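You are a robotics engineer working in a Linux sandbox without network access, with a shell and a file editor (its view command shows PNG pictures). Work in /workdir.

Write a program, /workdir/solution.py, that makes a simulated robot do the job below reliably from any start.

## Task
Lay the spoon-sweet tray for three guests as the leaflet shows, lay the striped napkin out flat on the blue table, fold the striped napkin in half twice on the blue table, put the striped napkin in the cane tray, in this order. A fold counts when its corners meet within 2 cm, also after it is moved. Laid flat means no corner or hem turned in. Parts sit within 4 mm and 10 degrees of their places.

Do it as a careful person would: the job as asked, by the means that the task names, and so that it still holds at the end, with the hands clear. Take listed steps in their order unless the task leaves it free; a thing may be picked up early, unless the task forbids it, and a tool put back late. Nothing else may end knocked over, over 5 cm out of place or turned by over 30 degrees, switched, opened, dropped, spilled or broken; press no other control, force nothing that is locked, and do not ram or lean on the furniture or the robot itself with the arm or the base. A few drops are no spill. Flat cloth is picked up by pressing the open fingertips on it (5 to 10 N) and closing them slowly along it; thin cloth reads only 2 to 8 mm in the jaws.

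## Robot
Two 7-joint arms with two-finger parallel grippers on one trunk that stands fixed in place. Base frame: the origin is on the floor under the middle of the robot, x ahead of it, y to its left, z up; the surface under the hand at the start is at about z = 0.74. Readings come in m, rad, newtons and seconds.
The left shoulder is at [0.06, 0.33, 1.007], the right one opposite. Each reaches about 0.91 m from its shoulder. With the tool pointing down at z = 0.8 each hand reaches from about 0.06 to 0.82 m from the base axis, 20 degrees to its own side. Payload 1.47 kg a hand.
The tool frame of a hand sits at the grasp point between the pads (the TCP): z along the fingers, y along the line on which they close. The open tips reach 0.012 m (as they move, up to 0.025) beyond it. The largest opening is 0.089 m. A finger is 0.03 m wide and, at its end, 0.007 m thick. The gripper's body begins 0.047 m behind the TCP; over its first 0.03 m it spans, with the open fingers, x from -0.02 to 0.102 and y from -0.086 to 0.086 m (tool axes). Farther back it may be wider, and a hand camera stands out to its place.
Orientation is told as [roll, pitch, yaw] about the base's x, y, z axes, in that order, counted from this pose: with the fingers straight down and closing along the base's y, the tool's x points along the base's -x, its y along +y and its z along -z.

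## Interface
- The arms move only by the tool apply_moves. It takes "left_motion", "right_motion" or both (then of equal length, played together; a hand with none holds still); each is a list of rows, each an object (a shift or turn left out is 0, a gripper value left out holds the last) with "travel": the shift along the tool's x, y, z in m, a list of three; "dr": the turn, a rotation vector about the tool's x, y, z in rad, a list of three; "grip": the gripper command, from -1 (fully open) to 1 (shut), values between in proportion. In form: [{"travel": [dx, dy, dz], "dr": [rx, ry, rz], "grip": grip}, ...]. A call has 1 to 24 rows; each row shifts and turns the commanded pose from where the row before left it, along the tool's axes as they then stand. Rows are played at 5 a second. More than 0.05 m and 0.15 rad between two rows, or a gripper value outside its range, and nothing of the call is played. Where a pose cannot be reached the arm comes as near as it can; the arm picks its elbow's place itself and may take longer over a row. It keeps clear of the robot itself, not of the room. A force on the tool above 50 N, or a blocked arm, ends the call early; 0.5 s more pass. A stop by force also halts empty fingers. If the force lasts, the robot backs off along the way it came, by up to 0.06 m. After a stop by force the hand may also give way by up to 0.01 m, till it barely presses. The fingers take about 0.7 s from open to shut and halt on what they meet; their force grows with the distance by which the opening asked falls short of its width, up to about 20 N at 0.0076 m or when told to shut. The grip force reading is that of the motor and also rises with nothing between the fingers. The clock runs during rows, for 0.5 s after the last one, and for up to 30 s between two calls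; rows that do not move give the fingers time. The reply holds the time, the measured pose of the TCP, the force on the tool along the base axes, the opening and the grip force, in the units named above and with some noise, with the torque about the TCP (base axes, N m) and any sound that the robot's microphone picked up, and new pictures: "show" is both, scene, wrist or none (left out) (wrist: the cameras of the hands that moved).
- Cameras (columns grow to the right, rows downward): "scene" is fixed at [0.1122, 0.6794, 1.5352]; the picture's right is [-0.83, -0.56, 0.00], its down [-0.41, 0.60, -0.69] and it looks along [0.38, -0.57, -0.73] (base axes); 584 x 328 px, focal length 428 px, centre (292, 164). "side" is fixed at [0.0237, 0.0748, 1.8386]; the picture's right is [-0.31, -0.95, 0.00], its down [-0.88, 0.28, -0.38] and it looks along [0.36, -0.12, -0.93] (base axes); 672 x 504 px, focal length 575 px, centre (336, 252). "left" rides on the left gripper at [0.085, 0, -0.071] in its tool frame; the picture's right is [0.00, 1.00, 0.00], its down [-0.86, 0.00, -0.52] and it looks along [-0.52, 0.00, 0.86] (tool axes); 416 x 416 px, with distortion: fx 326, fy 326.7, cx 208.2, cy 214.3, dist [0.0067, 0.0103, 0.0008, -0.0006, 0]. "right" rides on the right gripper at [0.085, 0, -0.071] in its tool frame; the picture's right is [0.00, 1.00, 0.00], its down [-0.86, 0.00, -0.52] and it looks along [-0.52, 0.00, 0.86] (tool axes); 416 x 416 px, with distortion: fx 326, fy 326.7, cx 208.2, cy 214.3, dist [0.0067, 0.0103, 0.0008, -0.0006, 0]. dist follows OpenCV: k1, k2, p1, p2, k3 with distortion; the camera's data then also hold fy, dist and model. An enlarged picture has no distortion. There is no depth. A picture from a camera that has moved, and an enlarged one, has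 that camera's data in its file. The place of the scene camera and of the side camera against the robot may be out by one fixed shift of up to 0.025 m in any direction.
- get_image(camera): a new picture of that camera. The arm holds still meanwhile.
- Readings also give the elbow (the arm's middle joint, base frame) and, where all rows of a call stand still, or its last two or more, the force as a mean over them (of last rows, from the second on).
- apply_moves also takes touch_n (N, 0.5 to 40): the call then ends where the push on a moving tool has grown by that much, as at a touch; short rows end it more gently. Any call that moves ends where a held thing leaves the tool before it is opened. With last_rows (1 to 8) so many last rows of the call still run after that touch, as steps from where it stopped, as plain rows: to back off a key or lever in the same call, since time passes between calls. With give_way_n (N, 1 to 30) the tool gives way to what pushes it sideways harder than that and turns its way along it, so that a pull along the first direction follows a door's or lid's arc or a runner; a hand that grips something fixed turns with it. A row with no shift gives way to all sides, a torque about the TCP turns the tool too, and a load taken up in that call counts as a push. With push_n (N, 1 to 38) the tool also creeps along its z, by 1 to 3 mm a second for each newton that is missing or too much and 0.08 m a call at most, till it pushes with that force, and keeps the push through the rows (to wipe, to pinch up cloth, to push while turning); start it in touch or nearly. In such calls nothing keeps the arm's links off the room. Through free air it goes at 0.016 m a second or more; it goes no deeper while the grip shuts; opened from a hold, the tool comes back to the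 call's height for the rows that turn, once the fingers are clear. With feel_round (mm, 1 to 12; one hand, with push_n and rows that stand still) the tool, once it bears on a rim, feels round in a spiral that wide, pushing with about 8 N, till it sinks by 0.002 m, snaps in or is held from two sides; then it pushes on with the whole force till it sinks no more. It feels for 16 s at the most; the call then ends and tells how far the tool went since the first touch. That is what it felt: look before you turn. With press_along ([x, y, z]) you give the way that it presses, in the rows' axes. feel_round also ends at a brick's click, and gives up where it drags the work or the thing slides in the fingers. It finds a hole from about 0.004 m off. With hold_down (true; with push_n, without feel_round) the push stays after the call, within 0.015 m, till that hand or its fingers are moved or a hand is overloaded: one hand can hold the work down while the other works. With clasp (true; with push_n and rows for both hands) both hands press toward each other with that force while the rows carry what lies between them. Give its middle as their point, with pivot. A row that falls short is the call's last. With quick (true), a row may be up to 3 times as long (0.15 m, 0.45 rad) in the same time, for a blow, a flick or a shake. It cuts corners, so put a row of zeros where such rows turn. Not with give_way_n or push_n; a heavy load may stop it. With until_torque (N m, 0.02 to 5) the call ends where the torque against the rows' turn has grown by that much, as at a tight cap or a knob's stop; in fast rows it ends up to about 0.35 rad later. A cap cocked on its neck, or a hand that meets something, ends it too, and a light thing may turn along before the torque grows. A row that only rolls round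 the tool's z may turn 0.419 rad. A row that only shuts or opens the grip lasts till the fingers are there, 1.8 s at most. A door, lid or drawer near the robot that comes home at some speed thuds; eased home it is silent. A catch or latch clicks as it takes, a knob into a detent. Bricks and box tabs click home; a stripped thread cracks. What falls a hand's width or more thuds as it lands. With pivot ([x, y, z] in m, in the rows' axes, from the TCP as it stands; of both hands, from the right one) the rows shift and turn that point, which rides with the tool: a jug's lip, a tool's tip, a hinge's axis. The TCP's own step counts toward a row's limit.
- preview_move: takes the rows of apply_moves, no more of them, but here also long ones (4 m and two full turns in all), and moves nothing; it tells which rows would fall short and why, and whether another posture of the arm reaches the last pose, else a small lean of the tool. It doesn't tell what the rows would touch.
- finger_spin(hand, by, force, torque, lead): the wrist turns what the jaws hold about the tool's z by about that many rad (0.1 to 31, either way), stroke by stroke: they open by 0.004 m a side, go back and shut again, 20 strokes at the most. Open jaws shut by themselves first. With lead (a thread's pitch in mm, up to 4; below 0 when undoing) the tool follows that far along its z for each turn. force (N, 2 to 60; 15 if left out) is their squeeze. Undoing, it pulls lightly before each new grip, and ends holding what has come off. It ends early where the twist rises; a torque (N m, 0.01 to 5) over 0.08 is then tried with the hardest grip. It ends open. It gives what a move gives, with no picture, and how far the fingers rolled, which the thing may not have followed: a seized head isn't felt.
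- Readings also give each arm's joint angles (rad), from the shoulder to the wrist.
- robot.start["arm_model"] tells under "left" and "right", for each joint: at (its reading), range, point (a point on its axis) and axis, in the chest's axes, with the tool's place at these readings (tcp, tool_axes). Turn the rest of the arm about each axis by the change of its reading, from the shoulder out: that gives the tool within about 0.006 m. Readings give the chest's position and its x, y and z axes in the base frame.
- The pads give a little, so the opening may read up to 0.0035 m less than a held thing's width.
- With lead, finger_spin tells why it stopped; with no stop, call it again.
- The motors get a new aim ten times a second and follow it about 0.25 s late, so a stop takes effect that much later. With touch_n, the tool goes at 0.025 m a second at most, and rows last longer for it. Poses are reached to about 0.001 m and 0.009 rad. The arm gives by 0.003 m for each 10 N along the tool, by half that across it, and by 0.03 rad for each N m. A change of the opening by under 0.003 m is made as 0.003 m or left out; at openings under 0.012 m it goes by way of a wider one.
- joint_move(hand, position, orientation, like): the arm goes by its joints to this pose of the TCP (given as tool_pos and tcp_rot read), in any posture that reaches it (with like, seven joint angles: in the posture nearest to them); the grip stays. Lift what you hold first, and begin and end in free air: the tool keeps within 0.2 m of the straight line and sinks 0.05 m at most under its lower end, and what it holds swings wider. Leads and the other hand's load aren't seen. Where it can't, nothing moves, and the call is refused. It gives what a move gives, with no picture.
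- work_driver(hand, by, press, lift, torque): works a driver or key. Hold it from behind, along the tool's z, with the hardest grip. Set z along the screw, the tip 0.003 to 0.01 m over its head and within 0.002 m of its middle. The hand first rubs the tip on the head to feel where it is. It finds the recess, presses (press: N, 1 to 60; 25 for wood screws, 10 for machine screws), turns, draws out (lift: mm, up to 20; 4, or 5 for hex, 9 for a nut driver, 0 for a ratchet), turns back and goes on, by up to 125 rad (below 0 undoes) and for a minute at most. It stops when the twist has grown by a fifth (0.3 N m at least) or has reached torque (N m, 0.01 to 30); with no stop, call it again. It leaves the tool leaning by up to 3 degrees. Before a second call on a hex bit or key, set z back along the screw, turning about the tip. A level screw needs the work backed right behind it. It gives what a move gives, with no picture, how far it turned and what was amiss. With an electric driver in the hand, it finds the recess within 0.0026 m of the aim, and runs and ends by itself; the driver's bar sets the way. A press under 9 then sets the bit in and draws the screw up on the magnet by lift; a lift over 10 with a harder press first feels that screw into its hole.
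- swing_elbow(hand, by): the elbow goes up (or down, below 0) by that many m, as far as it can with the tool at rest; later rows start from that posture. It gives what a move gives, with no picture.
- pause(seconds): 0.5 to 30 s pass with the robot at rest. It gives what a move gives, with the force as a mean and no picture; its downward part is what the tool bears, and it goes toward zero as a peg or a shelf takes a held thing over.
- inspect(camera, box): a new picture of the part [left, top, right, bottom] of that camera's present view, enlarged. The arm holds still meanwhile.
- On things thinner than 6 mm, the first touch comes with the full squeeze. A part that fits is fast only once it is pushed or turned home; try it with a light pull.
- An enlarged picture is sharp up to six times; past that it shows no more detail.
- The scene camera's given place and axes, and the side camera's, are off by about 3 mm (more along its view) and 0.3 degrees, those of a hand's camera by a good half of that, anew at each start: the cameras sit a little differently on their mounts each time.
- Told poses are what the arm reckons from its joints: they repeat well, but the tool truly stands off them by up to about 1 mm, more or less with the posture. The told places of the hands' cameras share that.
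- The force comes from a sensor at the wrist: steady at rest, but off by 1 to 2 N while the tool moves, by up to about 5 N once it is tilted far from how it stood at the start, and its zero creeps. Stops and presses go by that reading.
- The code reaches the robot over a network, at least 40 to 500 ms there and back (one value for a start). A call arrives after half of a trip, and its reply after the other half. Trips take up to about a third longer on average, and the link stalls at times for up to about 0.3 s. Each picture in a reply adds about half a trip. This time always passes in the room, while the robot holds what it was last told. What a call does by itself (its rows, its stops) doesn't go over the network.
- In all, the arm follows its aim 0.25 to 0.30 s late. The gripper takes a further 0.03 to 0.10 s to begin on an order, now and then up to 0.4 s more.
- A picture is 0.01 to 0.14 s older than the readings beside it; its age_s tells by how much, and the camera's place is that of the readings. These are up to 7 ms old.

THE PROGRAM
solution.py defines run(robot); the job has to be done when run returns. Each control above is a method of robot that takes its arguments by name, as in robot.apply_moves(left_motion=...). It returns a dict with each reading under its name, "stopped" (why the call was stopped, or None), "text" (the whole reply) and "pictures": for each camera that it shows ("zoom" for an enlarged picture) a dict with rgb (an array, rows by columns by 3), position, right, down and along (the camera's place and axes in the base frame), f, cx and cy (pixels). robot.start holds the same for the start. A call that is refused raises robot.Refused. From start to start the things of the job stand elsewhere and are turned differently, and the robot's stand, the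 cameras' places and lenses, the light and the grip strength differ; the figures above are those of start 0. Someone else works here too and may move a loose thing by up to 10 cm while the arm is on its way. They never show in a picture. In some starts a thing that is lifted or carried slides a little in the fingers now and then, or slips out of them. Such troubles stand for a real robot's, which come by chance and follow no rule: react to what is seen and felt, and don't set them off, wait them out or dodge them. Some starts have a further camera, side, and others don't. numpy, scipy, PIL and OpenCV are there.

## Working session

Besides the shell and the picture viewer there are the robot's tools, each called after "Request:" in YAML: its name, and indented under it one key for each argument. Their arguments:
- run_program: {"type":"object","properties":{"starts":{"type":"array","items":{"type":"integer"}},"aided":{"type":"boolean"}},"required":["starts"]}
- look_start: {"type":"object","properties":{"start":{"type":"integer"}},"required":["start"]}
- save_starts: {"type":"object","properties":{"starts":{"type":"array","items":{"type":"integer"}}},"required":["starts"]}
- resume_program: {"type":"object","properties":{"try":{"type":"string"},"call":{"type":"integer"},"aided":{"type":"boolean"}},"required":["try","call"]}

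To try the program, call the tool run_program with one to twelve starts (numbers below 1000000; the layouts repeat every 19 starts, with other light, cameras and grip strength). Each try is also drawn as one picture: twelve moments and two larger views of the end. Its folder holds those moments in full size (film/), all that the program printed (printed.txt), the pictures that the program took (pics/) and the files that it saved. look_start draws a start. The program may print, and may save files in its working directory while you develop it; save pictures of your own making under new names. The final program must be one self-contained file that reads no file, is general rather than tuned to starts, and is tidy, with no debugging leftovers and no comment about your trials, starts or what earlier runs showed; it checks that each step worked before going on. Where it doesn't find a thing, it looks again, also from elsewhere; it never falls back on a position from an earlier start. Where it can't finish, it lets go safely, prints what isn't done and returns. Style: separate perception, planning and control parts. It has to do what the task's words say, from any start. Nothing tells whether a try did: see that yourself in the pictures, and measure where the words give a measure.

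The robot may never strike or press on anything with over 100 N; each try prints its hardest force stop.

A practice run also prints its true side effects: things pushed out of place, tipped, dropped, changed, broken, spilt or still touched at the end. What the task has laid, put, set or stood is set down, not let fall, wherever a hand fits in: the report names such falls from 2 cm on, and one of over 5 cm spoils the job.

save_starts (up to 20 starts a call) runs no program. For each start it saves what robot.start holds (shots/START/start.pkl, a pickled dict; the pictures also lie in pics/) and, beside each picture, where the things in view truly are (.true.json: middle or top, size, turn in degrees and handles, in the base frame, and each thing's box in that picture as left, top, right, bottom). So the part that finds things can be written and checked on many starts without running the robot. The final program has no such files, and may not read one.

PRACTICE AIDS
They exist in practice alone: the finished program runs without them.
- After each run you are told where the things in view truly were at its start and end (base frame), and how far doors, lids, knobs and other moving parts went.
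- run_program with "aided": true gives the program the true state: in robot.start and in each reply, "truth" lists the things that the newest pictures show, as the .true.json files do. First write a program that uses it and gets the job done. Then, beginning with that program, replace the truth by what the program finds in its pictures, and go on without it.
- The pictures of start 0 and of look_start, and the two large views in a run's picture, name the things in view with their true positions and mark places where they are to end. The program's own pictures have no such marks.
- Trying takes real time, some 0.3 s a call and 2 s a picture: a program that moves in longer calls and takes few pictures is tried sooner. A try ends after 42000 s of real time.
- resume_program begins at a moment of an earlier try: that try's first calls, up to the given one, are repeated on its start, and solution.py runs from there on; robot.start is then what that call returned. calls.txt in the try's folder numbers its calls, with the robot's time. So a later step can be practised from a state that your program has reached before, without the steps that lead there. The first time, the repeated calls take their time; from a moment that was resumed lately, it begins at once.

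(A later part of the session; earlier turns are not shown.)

```bash
cd /workdir; ls; ls dev; wc -l dev/*.py
```

```text
dev
pics
runs
shots
solution.py
start0
v
base.py
build.py
cam.py
debug.py
lib.py
m1.py
m2.py
m3.py
m4.py
m5.py
m6.py
m7.py
m8.py
mont.py
moves.py
ortho.py
p1_geometry.py
p2_perception.py
p3_planning.py
p4_control.py
p5_tray.py
p9_run.py
pk.py
t1.py
t2.py
x_measure.py
x_survey.py
   90 dev/base.py
   10 dev/build.py
   26 dev/cam.py
   46 dev/debug.py
   45 dev/lib.py
   37 dev/m1.py
   24 dev/m2.py
    9 dev/m3.py
   29 dev/m4.py
   32 dev/m5.py
   35 dev/m6.py
   37 dev/m7.py
   13 dev/m8.py
   12 dev/mont.py
   13 dev/moves.py
   21 dev/ortho.py
  146 dev/p1_geometry.py
  373 dev/p2_perception.py
  132 dev/p3_planning.py
  177 dev/p4_control.py
  136 dev/p5_tray.py
    6 dev/p9_run.py
    7 dev/pk.py
   12 dev/t1.py
   25 dev/t2.py
   29 dev/x_measure.py
   38 dev/x_survey.py
 1560 total
```

```bash
cd /workdir/dev; cat p1_geometry.py p2_perception.py
```

```text
"""Lays the spoon-sweet tray, then spreads, folds and stows the striped napkin."""
import copy
import itertools
from dataclasses import dataclass, field

import cv2
import numpy as np
from scipy import ndimage, optimize
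from scipy.spatial.transform import Rotation

# ======================================================================================
# Geometry
# ======================================================================================

TABLE_Z = 0.74
HANDS = ("left", "right")
SHOULDER = {"left": np.array([0.06, 0.33, 1.007]), "right": np.array([0.06, -0.33, 1.007])}
TOOL_DOWN = np.diag([-1.0, 1.0, -1.0])
CAMERA_AT = np.array([0.085, 0.0, -0.071])
CAMERA_PITCH = 0.543
MAX_OPENING = 0.0887
UP = np.array([0.0, 0.0, 1.0])


class Trouble(Exception):
    """A step that cannot be completed."""


def wrap(angle, period=2 * np.pi):
    return (angle + period / 2) % period - period / 2


def unit(v):
    v = np.asarray(v, float)
    return v / max(np.linalg.norm(v), 1e-12)


def heading(angle):
    return np.array([np.cos(angle), np.sin(angle)])


def bearing(v):
    return float(np.arctan2(v[1], v[0]))


def turn2(angle):
    c, s = np.cos(angle), np.sin(angle)
    return np.array([[c, -s], [s, c]])


def dist(a, b):
    return float(np.linalg.norm(np.asarray(a, float) - np.asarray(b, float)))


def lifted(xy, height):
    """Table points raised to a height over the table top."""
    xy = np.asarray(xy, float)[..., :2]
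    z = np.broadcast_to(TABLE_Z + np.asarray(height, float), xy.shape[:-1])
    return np.concatenate([xy, z[..., None]], -1)


def rotation(vector):
    return cv2.Rodrigues(np.asarray(vector, float))[0]


class Pose:
    """A tool pose: place, turn about the vertical, and the way the fingers lean from straight down."""

    def __init__(self, p, yaw=0.0, lean=(0.0, 0.0)):
        self.p, self.yaw, self.lean = np.array(p, float), float(yaw), np.array(lean, float)
        self.R = rotation([self.lean[1], -self.lean[0], 0.0]) @ rotation([0.0, 0.0, self.yaw]) @ TOOL_DOWN

    @staticmethod
    def from_axes(p, R, near_yaw):
        z = R[:, 2]
        lean = unit(z[:2]) * np.arctan2(np.hypot(z[0], z[1]), -z[2])
        upright = rotation([lean[1], -lean[0], 0.0]).T @ R @ TOOL_DOWN
        return Pose(p, near_yaw + wrap(bearing(upright[:, 0]) - near_yaw), lean)

    @property
    def xy(self):
        return self.p[:2]

    @property
    def height(self):
        return self.p[2] - TABLE_Z

    def at(self, p):
        return Pose(p, self.yaw, self.lean)

    def moved(self, xy=(0.0, 0.0), up=0.0):
        return self.at(self.p + [xy[0], xy[1], up])

    def at_height(self, height):
        return self.at(lifted(self.p, height))

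    def mix(self, other, t):
        return Pose(self.p + (other.p - self.p) * t, self.yaw + (other.yaw - self.yaw) * t,
                    self.lean + (other.lean - self.lean) * t)


def arm_posture(hand, pose):
    """With the elbow up: distance from shoulder to wrist, wrist bend, and the tool's turn on the wrist."""
    z = pose.R[:, 2]
    flange = pose.p - 0.247 * z - SHOULDER[hand]
    out = unit([flange[0], flange[1], 0.0])
    link = unit(out - (out @ z) * z)
    for _ in range(4):
        wrist = flange - 0.076 * link
        span = np.linalg.norm(wrist)
        ahead = wrist / span
        upward = unit(UP - ahead[2] * ahead)
        dip = np.arccos(np.clip((0.3512 ** 2 + span ** 2 - 0.2977 ** 2) / (2 * 0.3512 * span), -1, 1)) + 0.2225
        forearm = np.cos(dip) * ahead - np.sin(dip) * upward
        link = unit(forearm - (forearm @ z) * z)
    bend = np.arccos(np.clip(forearm @ z, -1, 1)) * np.sign(link @ out)
    turn = np.arctan2(link @ -pose.R[:, 1], link @ -pose.R[:, 0]) % (2 * np.pi)
    return span, bend, turn


def reach_margin(hand, pose):
    """Positive where the arm takes the pose with room to spare; roughly in metres."""
    span, bend, turn = arm_posture(hand, pose)
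    return min(0.638 - span, span - 0.165, 0.1 * (bend - 0.2), 0.1 * (np.pi - 0.35 - abs(turn - np.pi)))


def wound(hand, pose):
    """The same pose, with its yaw counted on the branch that the wrist's last joint can follow."""
    ahead = bearing(pose.p - 0.2 * pose.R[:, 2] - SHOULDER[hand])
    near = ahead + arm_posture(hand, pose)[2]
    return Pose(pose.p, near + wrap(pose.yaw - near), pose.lean)


def viewing_pose(target, distance, yaw, slant, row=0.0):
    """The tool pose whose camera sees a point from that distance, `slant` off the vertical toward `yaw`,
    `row` rad above the picture's middle."""
    pose = Pose([0, 0, 0], yaw, heading(yaw) * (slant + row - CAMERA_PITCH))
    sight = np.append(heading(yaw) * np.sin(slant), -np.cos(slant))
    return pose.at(np.asarray(target, float) - distance * sight - pose.R @ CAMERA_AT)



def tip_length(opening):
    """How far the fingertips reach beyond the TCP."""
    return float(np.interp(opening, [0.0, 0.02, 0.04, 0.05, 0.062, 0.075, MAX_OPENING],
                           [0.0248, 0.025, 0.024, 0.0228, 0.0208, 0.0175, 0.012]))


# ======================================================================================
# Perception
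# ======================================================================================

BRIGHTNESS = np.array([1.0, 1.0, 1.0]) / 3
WARMTH = np.array([1.0, 0.0, -1.0])


class View:
    """A hand camera's picture in log colours, with the table's colour as zero."""

    def __init__(self, picture, hand, tool, opening, mount):
        self.picture, self.hand, self.tool = picture, hand, tool
        self.remount(mount)
        rgb = np.log(picture["rgb"].astype(np.float32) + 8)
        self.clear = np.ones(rgb.shape[:2], np.uint8)
        for side in (-1, 1):
            self.hide(tool.p + finger_corners(opening, side) @ tool.R.T)
        blue = (rgb[..., 2] - rgb[..., 0] > 0.15) & (rgb[..., 1] - rgb[..., 0] > 0.1) & (self.clear > 0)
        table = np.median(rgb[blue], 0) if blue.sum() > 300 else np.median(rgb[..., 1]) + np.array([-0.4, 0, 0.07])
        self.colour = (rgb - table).astype(np.float32)

    def remount(self, mount):
        """Corrects the told camera place by a shift and a turn in the camera's own axes."""
        told = np.array([self.picture[axis] for axis in ("right", "down", "along")]).T
        self.eye = np.array(self.picture["position"]) + told @ mount[:3]
        self.axes = told @ rotation(mount[3:])

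    def project(self, points):
        """Pixel columns and rows of points; far outside the picture for points behind the camera."""
        p = self.picture
        local = (np.asarray(points, float) - self.eye) @ self.axes
        depth = np.maximum(local[..., 2], 1e-3)
        x, y = local[..., 0] / depth, local[..., 1] / depth
        k1, k2, p1, p2, _ = p.get("dist", np.zeros(5))
        r2 = np.minimum(x * x + y * y, 1.5)
        gain = 1 + k1 * r2 + k2 * r2 * r2
        x, y = x * gain + 2 * p1 * x * y + p2 * (r2 + 2 * x * x), y * gain + p1 * (r2 + 2 * y * y) + 2 * p2 * x * y
        uv = np.stack([p["cx"] + p["f"] * x, p["cy"] + p.get("fy", p["f"]) * y], -1) - 0.5
        return np.where(local[..., 2:] > 1e-3, np.clip(uv, -5000, 5000), -5000)

    def hide(self, corners):
        """Marks the part of the picture that a body with these corners covers."""
        corners = corners[(corners - self.eye) @ self.axes[:, 2] > 0.01]
        if len(corners) > 2:
            cv2.fillConvexPoly(self.clear, cv2.convexHull(self.project(corners).round().astype(np.int32)), 0)

    def without(self, things):
        """The same view with all that these things cover hidden."""
        view = copy.copy(self)
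        view.clear = self.clear.copy()
        for thing in things:
            view.hide(thing.corners(0.002))
        return view

    def sees(self, points):
        """The share of these points that is in sight."""
        return self.sample(np.reshape(points, (1, -1, 3)))[1].mean()

    def sample(self, points):
        """Colours at a two-dimensional array of points, and where they are in sight."""
        uv = self.project(points).astype(np.float32)
        colour = cv2.remap(self.colour, uv, None, cv2.INTER_LINEAR, borderMode=cv2.BORDER_REPLICATE)
        return colour, cv2.remap(self.clear, uv, None, cv2.INTER_NEAREST) > 0


def finger_corners(opening, side):
    tip = tip_length(opening)
    return np.array([[x, side * (opening / 2 + y), tip - z] for x in (-0.017, 0.017)
                     for y, z in ((-0.001, -0.002), (0.009, -0.002), (-0.001, 0.045), (0.03, 0.045))])


@dataclass
class Edge:
    """A level edge of a thing, in the thing's frame. `contrast` weighs the colours so that they rise outward.
    Where the wall under the edge faces the camera, the outline runs along its `foot`."""
    points: np.ndarray
    normals: np.ndarray
    contrast: np.ndarray
    height: float
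    foot: float


def rings(circles, contrast, height, foot=None, count=32):
    normals = heading(np.arange(count) * 2 * np.pi / count).T
    return Edge(np.vstack([np.array([x, y]) + r * normals for x, y, r in circles]),
                np.tile(normals, (len(circles), 1)), np.array(contrast), height, height if foot is None else foot)


def frames(centres, half, contrast, height, foot=None, spacing=0.005):
    points, normals = [], []
    for centre, axis, side in itertools.product(centres, (0, 1), (-1, 1)):
        normal = side * np.eye(2)[axis]
        count = max(2, round(2 * half[1 - axis] / spacing))
        for along in np.linspace(-1, 1, count + 2)[1:-1] * half[1 - axis]:
            points.append(np.array(centre) + normal * half[axis] + np.eye(2)[1 - axis] * along)
            normals.append(normal)
    return Edge(np.array(points), np.array(normals), np.array(contrast), height, height if foot is None else foot)


@dataclass
class Kind:
    """What one kind of thing looks like, and the room it takes: a box with rounded corners."""
    name: str
    half: tuple
    radius: float
    height: float
    warmth: tuple = (0.0, 0.0)
    least_match: float = 0.5
    period: float = 0.0
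    edges: list = field(default_factory=list)


@dataclass(eq=False)
class Thing:
    kind: Kind
    xy: np.ndarray
    yaw: float = 0.0
    lift: float = 0.0
    score: float = 0.0

    def outward(self, points):
        """Points of the thing's frame in the base frame."""
        return self.xy + np.asarray(points) @ turn2(self.yaw).T

    def inward(self, points):
        return (np.asarray(points)[..., :2] - self.xy) @ turn2(self.yaw)

    def gap(self, points):
        """Level distance of points from the thing; below zero inside it."""
        over = np.abs(self.inward(points)) - self.kind.half
        return np.linalg.norm(np.maximum(over, 0), axis=-1) + np.minimum(over.max(-1), 0) - self.kind.radius

    def corners(self, margin=0.0):
        around = heading(np.arange(0.5, 12) * np.pi / 6).T
        outline = self.outward(np.sign(around) * self.kind.half + around * (self.kind.radius + margin))
        return np.vstack([lifted(outline, self.lift + h) for h in (0.0, self.kind.height + margin)])


CORK_TOP, POCKET_FLOOR, RACK_TOP = 0.016, 0.008, 0.042
POCKETS = {"jar": [(0.1, 0.0359)],
           "glass": [(x, 0.0359) for x in (0.025, -0.04, -0.105)],
           "dish": [(x, -0.0341) for x in (0.025, -0.04, -0.105)]}
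POCKET_RADIUS = {"jar": 0.0258, "glass": 0.0211, "dish": 0.0191}
SLOTS = [(-0.024, 0.0), (0.0, 0.0), (0.024, 0.0)]
RACK_AT = np.array([0.0991, -0.0357])
LIGHTER, COOLER = np.array([0.5, 0.5, 0.0]), np.array([-0.7, 0.0, 0.7])

TRAY = Kind("serving tray", (0.145, 0.075), 0.0, 0.022, (0.5, 3.0), 0.3, 2 * np.pi,
            [rings([(*xy, POCKET_RADIUS[name]) for name in POCKETS for xy in POCKETS[name]], LIGHTER, CORK_TOP, count=20),
             frames([(0, 0)], (0.1446, 0.0747), COOLER, 0.0208, 0.0, spacing=0.008),
             frames([RACK_AT], (0.0357, 0.0107), (0.0, -1.0, 0.15), RACK_TOP - 0.0004, spacing=0.004),
             frames(RACK_AT + SLOTS, (0.0051, 0.0025), LIGHTER, RACK_TOP, spacing=0.004)])
JAR = Kind("jar", (0, 0), 0.0245, 0.068, (0.7, 3.0), 0.5, 0.0, [rings([(0, 0, 0.0225)], (-0.7, 0.0, 0.35), 0.0675)])
GLASS = Kind("glass", (0, 0), 0.024, 0.075, (-0.25, 0.4), 0.27, 0.0,
             [rings([(0, 0, 0.0218)], -LIGHTER, 0.075), rings([(0, 0, 0.0239)], LIGHTER, 0.075)])
DISH = Kind("dish", (0, 0), 0.029, 0.032, (0.22, 0.95), 0.55, 0.0, [rings([(0, 0, 0.0263)], (-0.9, -0.3, 0.5), 0.0313)])
BLOCK = Kind("fork block", (0.042, 0.022), 0.0, 0.034, (0.6, 3.0), 0.45, np.pi,
             [frames([(0, 0)], (0.042, 0.022), COOLER, 0.0074, 0.0, spacing=0.003)])
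BASKET = Kind("cane tray", (0.095, 0.095), 0.0, 0.022, (0.35, 3.0), 0.5, np.pi / 2,
              [frames([(0, 0)], (0.095, 0.095), COOLER, 0.022, 0.0, spacing=0.008)])
LEAFLET = Kind("leaflet", (0.1, 0.21), 0.0, 0.0, (0.25, 3.0), 0.5, 2 * np.pi,
               [Edge(np.array([(-0.1, y) for y in np.linspace(-0.205, 0.205, 60)]), np.tile((-1.0, 0.0), (60, 1)),
                     np.array([-0.2, -0.4, -0.4]), 0.002, 0.002)])
RACK = Kind("rack", (0.036, 0.0105), 0.0, RACK_TOP)
FORK = Kind("fork", (0.0, 0.004), 0.0055, 0.104)
FORK_FOOT_IN_BLOCK, FORK_FOOT_IN_RACK = 0.008, 0.016
PART_COUNTS = ((JAR, 1), (DISH, 3), (GLASS, 3))


class Grid:
    """Square cells over a part of the table; rows run along x."""

    def __init__(self, low, high, cell):
        self.low, self.cell = np.array(low, float), cell
        self.shape = tuple(np.ceil((np.array(high) - low) / cell).astype(int))
        self.xy = self.low + np.moveaxis(np.indices(self.shape), 0, -1) * cell

    @staticmethod
    def around(xy, reach, cell):
        return Grid(np.array(xy) - reach, np.array(xy) + reach, cell)

    def read(self, layer, points):
        index = np.clip(np.round((np.asarray(points)[..., :2] - self.low) / self.cell).astype(int), 0, np.array(self.shape) - 1)
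        return layer[index[..., 0], index[..., 1]]


def edge_field(views, grid, edge):
    """The direction of an edge's colour step at each cell, as the mean over the views that see the cell."""
    total, count = np.zeros(grid.shape + (2,), np.float32), np.zeros(grid.shape, np.float32)
    for view in views:
        colour, seen = view.sample(lifted(grid.xy, edge.height))
        shade = (colour @ edge.contrast).astype(np.float32)
        step = np.stack([cv2.Sobel(shade, -1, 0, 1), cv2.Sobel(shade, -1, 1, 0)], -1) / 4
        seen = cv2.erode(seen.astype(np.uint8), None)
        total += step * (seen / np.sqrt((step ** 2).sum(-1) + 0.12 ** 2))[..., None]
        count += seen
    return total / np.maximum(count, 1)[..., None]


def colour_field(views, grid, height, test):
    """At each cell, the share of the views seeing it in which its colour passes a test."""
    total, count = np.zeros(grid.shape, np.float32), np.zeros(grid.shape, np.float32)
    for view in views:
        colour, seen = view.sample(lifted(grid.xy, height))
        total += seen & test(colour)
        count += seen
    return total / np.maximum(count, 1)


def gather(layer, offsets, weights, cell):
    """At each cell, the weighted mean of a layer at these offsets from it."""
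    cells = np.round(offsets / cell).astype(int)
    middle = np.abs(cells).max()
    kernel = np.zeros((2 * middle + 1,) * 2, np.float32)
    np.add.at(kernel, tuple(cells.T + middle), weights / len(cells))
    return cv2.filter2D(layer, -1, kernel, borderType=cv2.BORDER_CONSTANT)


def find(views, kind, grid, count=1, yaws=None, taken=()):
    """The places, best first, where a kind's edges and colour match and none of the `taken` things stands."""
    edges = kind.edges[:2]
    if yaws is None:
        yaws = np.arange(0, max(kind.period, 1e-6), 1.5 * grid.cell / (np.hypot(*kind.half) + kind.radius))
    fields = [edge_field(views, grid, edge) for edge in edges]
    top = colour_field(views, grid, kind.height, lambda c: (c @ WARMTH > kind.warmth[0]) & (c @ WARMTH < kind.warmth[1]))
    spots = np.mgrid[-1:1:7j, -1:1:7j].reshape(2, -1).T * (0.7 * np.array(kind.half) + 0.55 * kind.radius)
    best, best_yaw = np.zeros(grid.shape), np.zeros(grid.shape)
    for yaw in yaws:
        turn = turn2(yaw)
        score = sum(gather(steps[..., axis], edge.points @ turn.T, edge.normals @ turn[axis], grid.cell)
                    for edge, steps in zip(edges, fields) for axis in (0, 1)) / len(edges)
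        score *= gather(top, spots @ turn.T, 1.0, grid.cell)
        best_yaw[score > best] = yaw
        best = np.maximum(best, score)
    found = []
    while len(found) < count:
        for thing in (*taken, *found[-1:]):
            best[thing.gap(grid.xy) < 0.7 * (min(kind.half) + kind.radius)] = 0
        cell = np.unravel_index(best.argmax(), grid.shape)
        if best[cell] < kind.least_match:
            break
        found.append(fit(views, Thing(kind, grid.xy[cell], best_yaw[cell])))
        found[-1].match = best[cell]
    return found


def sight_edges(view, thing, reach):
    """Looks for the thing's edges within reach of where they should be.
    Gives the model's points, normals and heights, the rays on which they were found, and how many are in sight."""
    offsets = np.linspace(-reach, reach, 33)
    blur = 0.6 * dist(view.eye, lifted(thing.xy, thing.lift)) / view.picture["f"] / (offsets[1] - offsets[0])
    columns, in_sight = [], 0
    for edge in thing.kind.edges:
        points, normals = thing.outward(edge.points), edge.normals @ turn2(thing.yaw).T
        heights = thing.lift + np.where(((view.eye[:2] - points) * normals).sum(1) > 0, edge.foot, edge.height)
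        line = lifted(points[:, None] + offsets[:, None] * normals[:, None], heights[:, None])
        colour, seen = view.sample(line)
        step = ndimage.gaussian_filter1d(colour @ edge.contrast, max(blur, 0.7), axis=1, order=1, mode="nearest")
        peak, rows = step.argmax(1), np.arange(len(points))
        good = seen.all(1) & (peak > 0) & (peak < len(offsets) - 1) & (step[rows, peak] * max(blur, 0.7) > 0.015)
        columns.append([a[good] for a in (edge.points, edge.normals, heights, (line[rows, peak] - view.eye) @ view.axes)])
        in_sight += seen.all(1).sum()
    return [np.concatenate(parts) for parts in zip(*columns)], in_sight


def misfit(view, sighting, thing):
    """How far the sighted edges lie outside the thing's, in pixels."""
    points, normals, heights, rays = sighting
    rays = rays @ view.axes.T
    rays = rays * ((TABLE_Z + heights - view.eye[2]) / rays[:, 2])[:, None]
    off = ((thing.inward(view.eye + rays) - points) * normals).sum(1)
    return off * view.picture["f"] / np.linalg.norm(rays, axis=1)


def fit(views, guess, reaches=(0.006, 0.003, 0.002), mount=None):
    """Moves a thing onto its edges in the views; its score is the share of the edge points in sight that agree.
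    With `mount`, the camera's correction is fitted along with it, in place."""
    def placed(x):
        return Thing(guess.kind, guess.xy + x[:2], guess.yaw + x[2] * (guess.kind.period > 0), guess.lift)

    def residuals(x):
        if mount is not None:
            mount[:] = x[3:]
            for view in views:
                view.remount(mount)
        return np.concatenate([misfit(view, s, placed(x)) for view, (s, _) in zip(views, sightings)] + [x * prior])

    x = np.concatenate([np.zeros(3), [] if mount is None else mount])
    prior = np.array([20, 20, 2, 400, 400, 400, 200, 200, 200])[:len(x)]
    for reach in reaches:
        sightings = [sight_edges(view, placed(x), reach) for view in views]
        x = optimize.least_squares(residuals, x, loss="cauchy", f_scale=max(0.6, 200 * reach), x_scale=0.001).x
    thing = placed(x)
    agreeing = (np.abs(residuals(x)[:-len(x)]) < 1.5).sum()
    thing.score = agreeing / max(sum(n for _, n in sightings), min(40, 0.4 * sum(len(e.points) for e in guess.kind.edges)))
    return thing


def is_table(colour):
    return (np.abs(colour @ WARMTH) < 0.22) & (np.abs(colour @ [-0.5, 1.0, -0.5]) < 0.12)


class Scene:
    """What is known about the things on the table."""
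    AREA = (0.12, -0.74), (1.0, 0.82)

    def __init__(self):
        self.tray = self.block = self.basket = self.leaflet = None
        self.loose, self.seated = [], []
        self.forks_in_block, self.forks_in_rack = list(SLOTS), []

    def seat(self, kind, place):
        return Thing(kind, self.tray.outward(place), self.tray.yaw, POCKET_FLOOR)

    def block_fork(self, slot):
        return Thing(FORK, self.block.outward(slot), self.block.yaw, FORK_FOOT_IN_BLOCK)

    def rack_fork(self, slot):
        return Thing(FORK, self.tray.outward(RACK_AT + slot), self.tray.yaw, FORK_FOOT_IN_RACK)

    def standing(self):
        """The things that stand on the table itself."""
        return [thing for thing in (self.tray, self.basket, self.leaflet, self.block, *self.loose) if thing]

    def upright(self):
        """The parts that can hide something of the tray or the fork block."""
        return (self.loose + [self.seat(*seat) for seat in self.seated]
                + [self.block_fork(slot) for slot in self.forks_in_block if self.block]
                + [self.rack_fork(slot) for slot in self.forks_in_rack])

    def solids(self):
        """All that a hand has to keep clear of."""
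        solids = self.upright() + [thing for thing in (self.tray, self.block, self.basket) if thing]
        if self.tray:
            solids.append(Thing(RACK, self.tray.outward(RACK_AT), self.tray.yaw))
        if self.leaflet:
            solids += [Thing(Kind("leaflet", (0.1 - 0.015 * step, 0.215), 0.0, 0.046 * (step + 1)),
                             self.leaflet.outward((0.015 * step, 0)), self.leaflet.yaw) for step in range(6)]
        return solids

    def survey(self, views):
        """Finds all things anew in views from high up. Tells whether nothing is missing."""
        def best(kind, cell, count=1, yaws=None):
            return find(views, kind, Grid(*self.AREA, cell), count, yaws, self.standing())

        known, self.loose = (self.tray, self.basket, self.leaflet, self.block), []
        self.tray = self.block = self.basket = self.leaflet = None
        near = None if known[0] is None else known[0].yaw + np.arange(-1, 1, 0.03)
        self.tray = (best(TRAY, 0.003, yaws=near) or known[:1])[0]
        self.basket = (best(BASKET, 0.003) or known[1:2])[0]
        self.leaflet = (best(LEAFLET, 0.004, yaws=np.arange(-0.8, 0.8, 0.025)) or known[2:3])[0]
        near = None if known[3] is None else known[3].yaw + np.arange(-1.5, 1.5, 0.06)
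        self.block = (best(BLOCK, 0.002, yaws=near) or known[3:])[0]
        for kind, count in PART_COUNTS:
            self.loose += best(kind, 0.0015, count - sum(seat[0] is kind for seat in self.seated))
        return all((self.tray, self.basket, self.block)) and len(self.loose) + len(self.seated) == 7

    def refresh(self, view, thing, held=()):
        """Brings a thing up to date from a close view, also if it was moved. Tells whether it was found."""
        views = [view.without([other for other in (*self.upright(), *held) if other is not thing])]
        found = fit(views, thing, (0.009, 0.004, 0.002))
        if found.score < 0.7:
            yaws = thing.yaw + np.arange(-0.8, 0.8, 0.03) if thing.kind.period else None
            grid = Grid.around(thing.xy, 0.15 + np.hypot(*thing.kind.half), 0.003 if thing.kind.half[0] > 0.05 else 0.0015)
            others = [other for other in self.standing() if other is not thing]
            found = max([found, *find(views, thing.kind, grid, 1, yaws, others)], key=lambda t: t.score)
        note('   refresh', thing.kind.name, found.xy, found.xy - thing.xy, found.yaw - thing.yaw, found.score)
        if found.score >= 0.5:
            thing.xy, thing.yaw = found.xy, found.yaw
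        return found.score >= 0.5
```

```bash
cd /workdir/dev; cat p3_planning.py p4_control.py
```

```text
# ======================================================================================
# Planning
# ======================================================================================

PARKED = {"left": Pose([0.25, 0.62, 1.10], 4.1), "right": Pose([0.25, -0.62, 1.10], 2.2)}
SURVEY_SPOTS = {"left": [(0.38, 0.32), (0.38, 0.08), (0.62, 0.08), (0.62, 0.32), (0.62, 0.55), (0.38, 0.55)],
                "right": [(0.38, -0.45), (0.62, -0.45), (0.62, -0.18), (0.38, -0.18)]}
TILTS = (0.0, -0.2, -0.4, -0.55, 0.2, 0.4)


@dataclass
class Grip:
    """How a kind is held: its width, the room left on each side before and after, and how high the fingertips are."""
    width: float
    room_before: float
    room_after: float
    tips_at: float

    def opening(self, room):
        return self.width + 2 * room


GRIPS = {"jar": Grip(0.049, 0.008, 0.004, 0.032), "glass": Grip(0.0475, 0.008, 0.004, 0.047),
         "dish": Grip(0.058, 0.007, 0.003, 0.018), "fork": Grip(0.0105, 0.01, 0.007, 0.072)}


def hand_points(opening):
    """Points on the outside of fingers, gripper, camera and wrist, in the tool's frame."""
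    tip = tip_length(opening)
    points = [(x, side * min(opening / 2 + out, 0.086), tip - back) for side in (-1, 1) for x in (-0.015, 0, 0.015)
              for out, back in ((0, 0), (0.007, 0), (0.013, 0.01), (0.013, 0.025), (0.014, 0.04),
                                (0.022, 0.052), (0.034, 0.064), (0.048, 0.078))]
    points += [(x, y, -0.047) for x in (-0.022, 0, 0.022) for y in np.linspace(-0.05, 0.05, 5)]
    points += [(x, y, z) for x, z in ((-0.046, -0.07), (0.068, -0.06), (0.09, -0.052), (0.103, -0.075))
               for y in (-0.018, 0, 0.018)]
    points += [(*(0.055 * heading(angle)), z) for angle in np.arange(8) * np.pi / 4 for z in (-0.11, -0.17, -0.24)]
    return np.array(points)


def clearance(poses, body, solids):
    """For each pose, the least distance from points that ride with the tool to the solids."""
    points = np.array([pose.p + body @ pose.R.T for pose in poses])
    least = np.full(len(poses), 1.0)
    for solid in solids:
        if solid.gap(np.array([pose.xy for pose in poses])).min() > 0.2:
            continue
        gap, over = solid.gap(points), points[..., 2] - TABLE_Z - solid.lift - solid.kind.height
        apart = np.hypot(np.maximum(gap, 0), np.maximum(over, 0)) + np.minimum(np.maximum(gap, over), 0)
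        least = np.minimum(least, apart.min(1))
    return least


def apart_from(solids, thing):
    """The solids without the thing itself, what it stands on, and the forks in its row."""
    return [solid for solid in solids if solid.gap(thing.xy) > (0.05 if solid.kind is thing.kind is FORK else 0)]


def grasp_pose(thing, yaw, tilt):
    grip = GRIPS[thing.kind.name]
    rise = (tip_length(grip.width) if abs(tilt) < 0.3 or grip.tips_at < 0.02 else 0.018) * np.cos(tilt)
    rise += 0.015 * abs(np.sin(tilt)) * (grip.tips_at < 0.02)
    return Pose(lifted(thing.xy, thing.lift + grip.tips_at + rise), yaw, heading(yaw) * tilt)


def best_grasp(hand, thing, tilt, room, solids):
    """The cheapest way to have the open jaws around a thing, and its cost."""
    yaws = thing.yaw + np.arange(0, 2 * np.pi, np.pi if thing.kind is FORK else np.pi / 36)
    poses = [grasp_pose(thing, yaw, tilt) for yaw in yaws]
    reach = np.array([min(reach_margin(hand, pose), reach_margin(hand, pose.moved(up=0.11))) for pose in poses])
    clear = clearance(poses, hand_points(GRIPS[thing.kind.name].opening(room)), apart_from(solids, thing))
    twist = np.array([abs(arm_posture(hand, pose)[2] - np.pi) for pose in poses])
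    cost = (300 * np.maximum(0.015 - clear, 0) + 50 * (clear < 0.001) + 40 * np.maximum(0.03 - reach, 0)
            + 1000 * (reach < 0) + 0.1 * twist + 2 * abs(tilt))
    return poses[cost.argmin()], cost.min()


@dataclass
class Transfer:
    hand: str
    tilt: float
    pick: Pose
    place: Pose
    cost: float


def plan_transfer(part, goal, solids, hands=HANDS):
    """Chooses the hand, its tilt, and how it stands at a part and at the part's goal."""
    grip, plans = GRIPS[part.kind.name], []
    for tilt in TILTS:
        if plans and min(plan.cost for plan in plans) < 2 * abs(tilt):
            continue
        for hand in hands:
            pick, pick_cost = best_grasp(hand, part, tilt, grip.room_before, solids)
            place, place_cost = best_grasp(hand, goal, tilt, grip.room_after, apart_from(solids, part))
            plans.append(Transfer(hand, tilt, pick, place, pick_cost + place_cost + 0.3 * (hand == "right")))
    return min(plans, key=lambda plan: plan.cost)


def plan_route(hand, start, goal, body, solids, margin=0.02):
    """Poses that lead up, across and down, no higher than the things in between ask for."""
    goal = wound(hand, goal)
    count = int(max(dist(start.xy, goal.xy) / 0.02, abs(goal.yaw - start.yaw) / 0.2)) + 2
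    line = [start.mix(goal, t) for t in np.linspace(0, 1, count)]
    nearest = min(0.26, *(dist(pose.xy, SHOULDER[hand][:2]) for pose in (start, goal)))
    for i, pose in enumerate(line):
        out = pose.xy - SHOULDER[hand][:2]
        line[i] = pose.moved(unit(out) * max(nearest - np.linalg.norm(out), 0))
    height = min(start.height, goal.height)
    while height < 0.36 and clearance([pose.at_height(height) for pose in line], body, solids).min() < margin:
        height += 0.01
    first, last = max(start.height, height), max(goal.height, height)
    across = [line[i].at_height(first + (last - first) * i / (count - 1)) for i in (*range(0, count - 1, 6), count - 1)]
    return across + [goal]


def survey_pose(hand, spot, slant):
    return viewing_pose(lifted(spot, 0), 0.47, bearing(spot - SHOULDER[hand][:2]) + np.pi, slant, 0.08)


def calibration_poses(hand, tray, solids):
    """Upright poses over the tray, at two heights and turned both ways."""
    out = tray.xy - SHOULDER[hand][:2]
    for radius in np.arange(min(np.linalg.norm(out), 0.68), 0.3, -0.01):
        spot = SHOULDER[hand][:2] + unit(out) * radius
        poses = [Pose(lifted(spot, height), bearing(out) + turn * np.pi)
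                 for turn, height in ((0.5, 0.27), (0.5, 0.15), (1.0, 0.15), (1.5, 0.15), (1.5, 0.27))]
        if (min(reach_margin(hand, pose) for pose in poses) > 0.01
                and clearance(poses, hand_points(MAX_OPENING), solids).min() > 0.015):
            break
    return poses

# ======================================================================================
# Control
# ======================================================================================

ROW_TIME = 0.2
ROWS_PER_CALL = 24
ROW_TURN = 0.14


def grip_command(opening):
    return float(np.clip(1 - 2 * opening / MAX_OPENING, -1, 1))


class Arms:
    """Moves the hands along straight stretches and keeps the newest readings."""

    def __init__(self, robot):
        self.robot = robot
        self.readings = robot.start

    def pose(self, hand):
        p = np.array(self.readings[hand + "_tool_pos"])
        R = Rotation.from_euler("xyz", self.readings[hand + "_tcp_rot"]).as_matrix() @ TOOL_DOWN
        last_joint = self.readings[hand + "_joint angles"][6] * (1 if hand == "left" else -1)
        return Pose.from_axes(p, R, bearing(p - 0.2 * R[:, 2] - SHOULDER[hand]) + np.pi + last_joint)

    def opening(self, hand):
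        return self.readings[hand + "_width"]

    def squeeze(self, hand):
        return self.readings[hand + "_grip_force"]

    def force(self, hand):
        return np.array(self.readings[hand + "_ft_force"])

    def play(self, rows, **options):
        """Plays rows and tells how the call ended: done, touch, lost, short or blocked."""
        self.readings = self.robot.apply_moves(**{hand + "_motion": r for hand, r in rows.items()}, **options)
        stopped = self.readings["stopped"]
        if stopped:
            return "touch" if "as was asked" in stopped else "lost" if "held" in stopped else "blocked"
        return "short" if "out of reach" in self.readings["text"] else "done"

    def rows(self, ways, speed, opening=None):
        """Rows of equal number that take each hand through its poses."""
        tracks = {hand: [self.pose(hand)] for hand in ways}
        for goals in zip(*ways.values()):
            goals = {hand: wound(hand, goal) for hand, goal in zip(ways, goals)}
            steps = 1
            for hand, b in goals.items():
                a = tracks[hand][-1]
                steps = max(steps, dist(a.p, b.p) / (speed * ROW_TIME),
                            (abs(b.yaw - a.yaw) + dist(a.lean, b.lean)) / ROW_TURN)
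            steps = int(np.ceil(steps))
            for hand, b in goals.items():
                a = tracks[hand][-1]
                tracks[hand] += [a.mix(b, (i + 1) / steps) for i in range(steps)]
        grip = {} if opening is None else {"grip": grip_command(opening)}
        return {hand: [dict(grip, travel=(a.R.T @ (b.p - a.p)).tolist(),
                            dr=Rotation.from_matrix(a.R.T @ b.R).as_rotvec().tolist())
                       for a, b in zip(track, track[1:])] for hand, track in tracks.items()}

    def follow(self, ways, speed=0.22, opening=None, **options):
        rows = self.rows(ways, speed, opening)
        count = len(next(iter(rows.values())))
        for first in range(0, count, ROWS_PER_CALL):
            outcome = self.play({hand: r[first:first + ROWS_PER_CALL] for hand, r in rows.items()}, **options)
            if outcome != "done":
                return outcome
        return "done"

    def go(self, hand, *poses, **options):
        return self.follow({hand: poses}, **options)

    def settle(self, hand, pose, point=(0.0, 0.0, 0.0), tolerance=0.0004):
        """Takes out what the joints' friction leaves of a move, judged at a point that rides with the tool."""
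        for _ in range(4):
            now = self.pose(hand)
            off = pose.p + pose.R @ point - now.p - now.R @ point
            if np.linalg.norm(off * [1, 1, 0.3]) < tolerance:
                break
            self.go(hand, now.at(now.p + off))

    def set_opening(self, hands, opening, rows=2, **options):
        """Opens or shuts the jaws evenly over a number of rows."""
        ramps = {hand: np.linspace(grip_command(self.opening(hand)), grip_command(opening), rows + 1)[1:]
                 for hand in hands}
        return self.play({hand: [{"grip": float(g)} for g in ramp] for hand, ramp in ramps.items()}, **options)

    def rest(self, seconds=0.5):
        self.readings = self.robot.pause(seconds=seconds)

    def raise_elbow(self, hand):
        """Swings the elbow back over the line from shoulder to hand if it has drifted aside."""
        pose = self.pose(hand)
        ahead = unit((pose.p - 0.247 * pose.R[:, 2] - SHOULDER[hand])[:2])
        elbow = np.array(self.readings[hand + "_elbow"]) - SHOULDER[hand]
        if abs(ahead[0] * elbow[1] - ahead[1] * elbow[0]) > 0.06:
            try:
                self.readings = self.robot.swing_elbow(hand=hand, by=0.15)
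            except self.robot.Refused:
                pass

    def picture(self, hand):
        return self.robot.get_image(camera=hand)["pictures"][hand]


class Setback(Exception):
    """An attempt that failed in a way that another one may mend."""


class Bench:
    """The arms, their cameras and the scene: looking, and getting about."""

    def __init__(self, robot):
        self.arms, self.scene = Arms(robot), Scene()
        self.mounts = {hand: np.zeros(6) for hand in HANDS}
        self.calibrated = set()

    def look(self, hand):
        return View(self.arms.picture(hand), hand, self.arms.pose(hand), self.arms.opening(hand), self.mounts[hand])

    def travel(self, hand, goal, opening=None, load=np.zeros((0, 3)), solids=None):
        """Takes a hand, with the points of its load, over whatever stands in between."""
        start = self.arms.pose(hand)
        body = np.vstack([hand_points(self.arms.opening(hand) if opening is None else opening), load])
        route = plan_route(hand, start, goal, body, self.scene.solids() if solids is None else solids)
        if opening is not None and route[0].height > start.height + 0.005:
            self.arms.go(hand, route[0])
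        outcome = self.arms.go(hand, *route, opening=opening)
        if outcome == "short":
            self.arms.raise_elbow(hand)
            outcome = self.arms.go(hand, *route[-2:])
        return outcome

    def park(self, hand):
        if dist(self.arms.pose(hand).p, PARKED[hand].p) > 0.02:
            self.travel(hand, PARKED[hand])

    def take_turn(self, hand):
        """Clears the table for one hand."""
        self.park(HANDS[hand == "left"])

    def survey(self):
        """Looks the whole table over with both hands, from other places again while something is missing."""
        arms, views = self.arms, []
        arms.follow({hand: [arms.pose(hand).at_height(0.36)] for hand in HANDS})
        arms.follow({hand: [survey_pose(hand, SURVEY_SPOTS[hand][0], 0.1)] for hand in HANDS}, opening=MAX_OPENING)
        for shift, slant in ((0.0, 0.1), (0.06, -0.1)):
            for hand in HANDS:
                arms.raise_elbow(hand)
                for spot in SURVEY_SPOTS[hand]:
                    arms.go(hand, survey_pose(hand, np.add(spot, shift), slant))
                    views.append(self.look(hand))
                arms.go(hand, PARKED[hand])
            if self.scene.survey(views[-10:]):
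                break
        note('survey', [(t.kind.name, t.xy, round(t.yaw, 2), round(getattr(t, 'match', 0), 2)) for t in self.scene.standing()])
        return views

    def calibrate(self, hand):
        """Finds how a hand's camera truly sits, from views of the tray with the tool turned on the spot."""
        if hand in self.calibrated:
            return
        views = []
        for pose in calibration_poses(hand, self.scene.tray, self.scene.solids()):
            self.travel(hand, pose, MAX_OPENING)
            view, before = self.look(hand), self.scene.tray.xy
            if self.scene.refresh(view, self.scene.tray):
                views = (views if dist(before, self.scene.tray.xy) < 0.009 else []) + [view.without(self.scene.upright())]
        if len(views) >= 3:
            tray = fit(views, self.scene.tray, (0.008, 0.004, 0.002, 0.002), self.mounts[hand])
            self.scene.tray.xy, self.scene.tray.yaw = tray.xy, tray.yaw
            self.calibrated.add(hand)
            note('mount', hand, self.mounts[hand] * 1000, tray.score)
```

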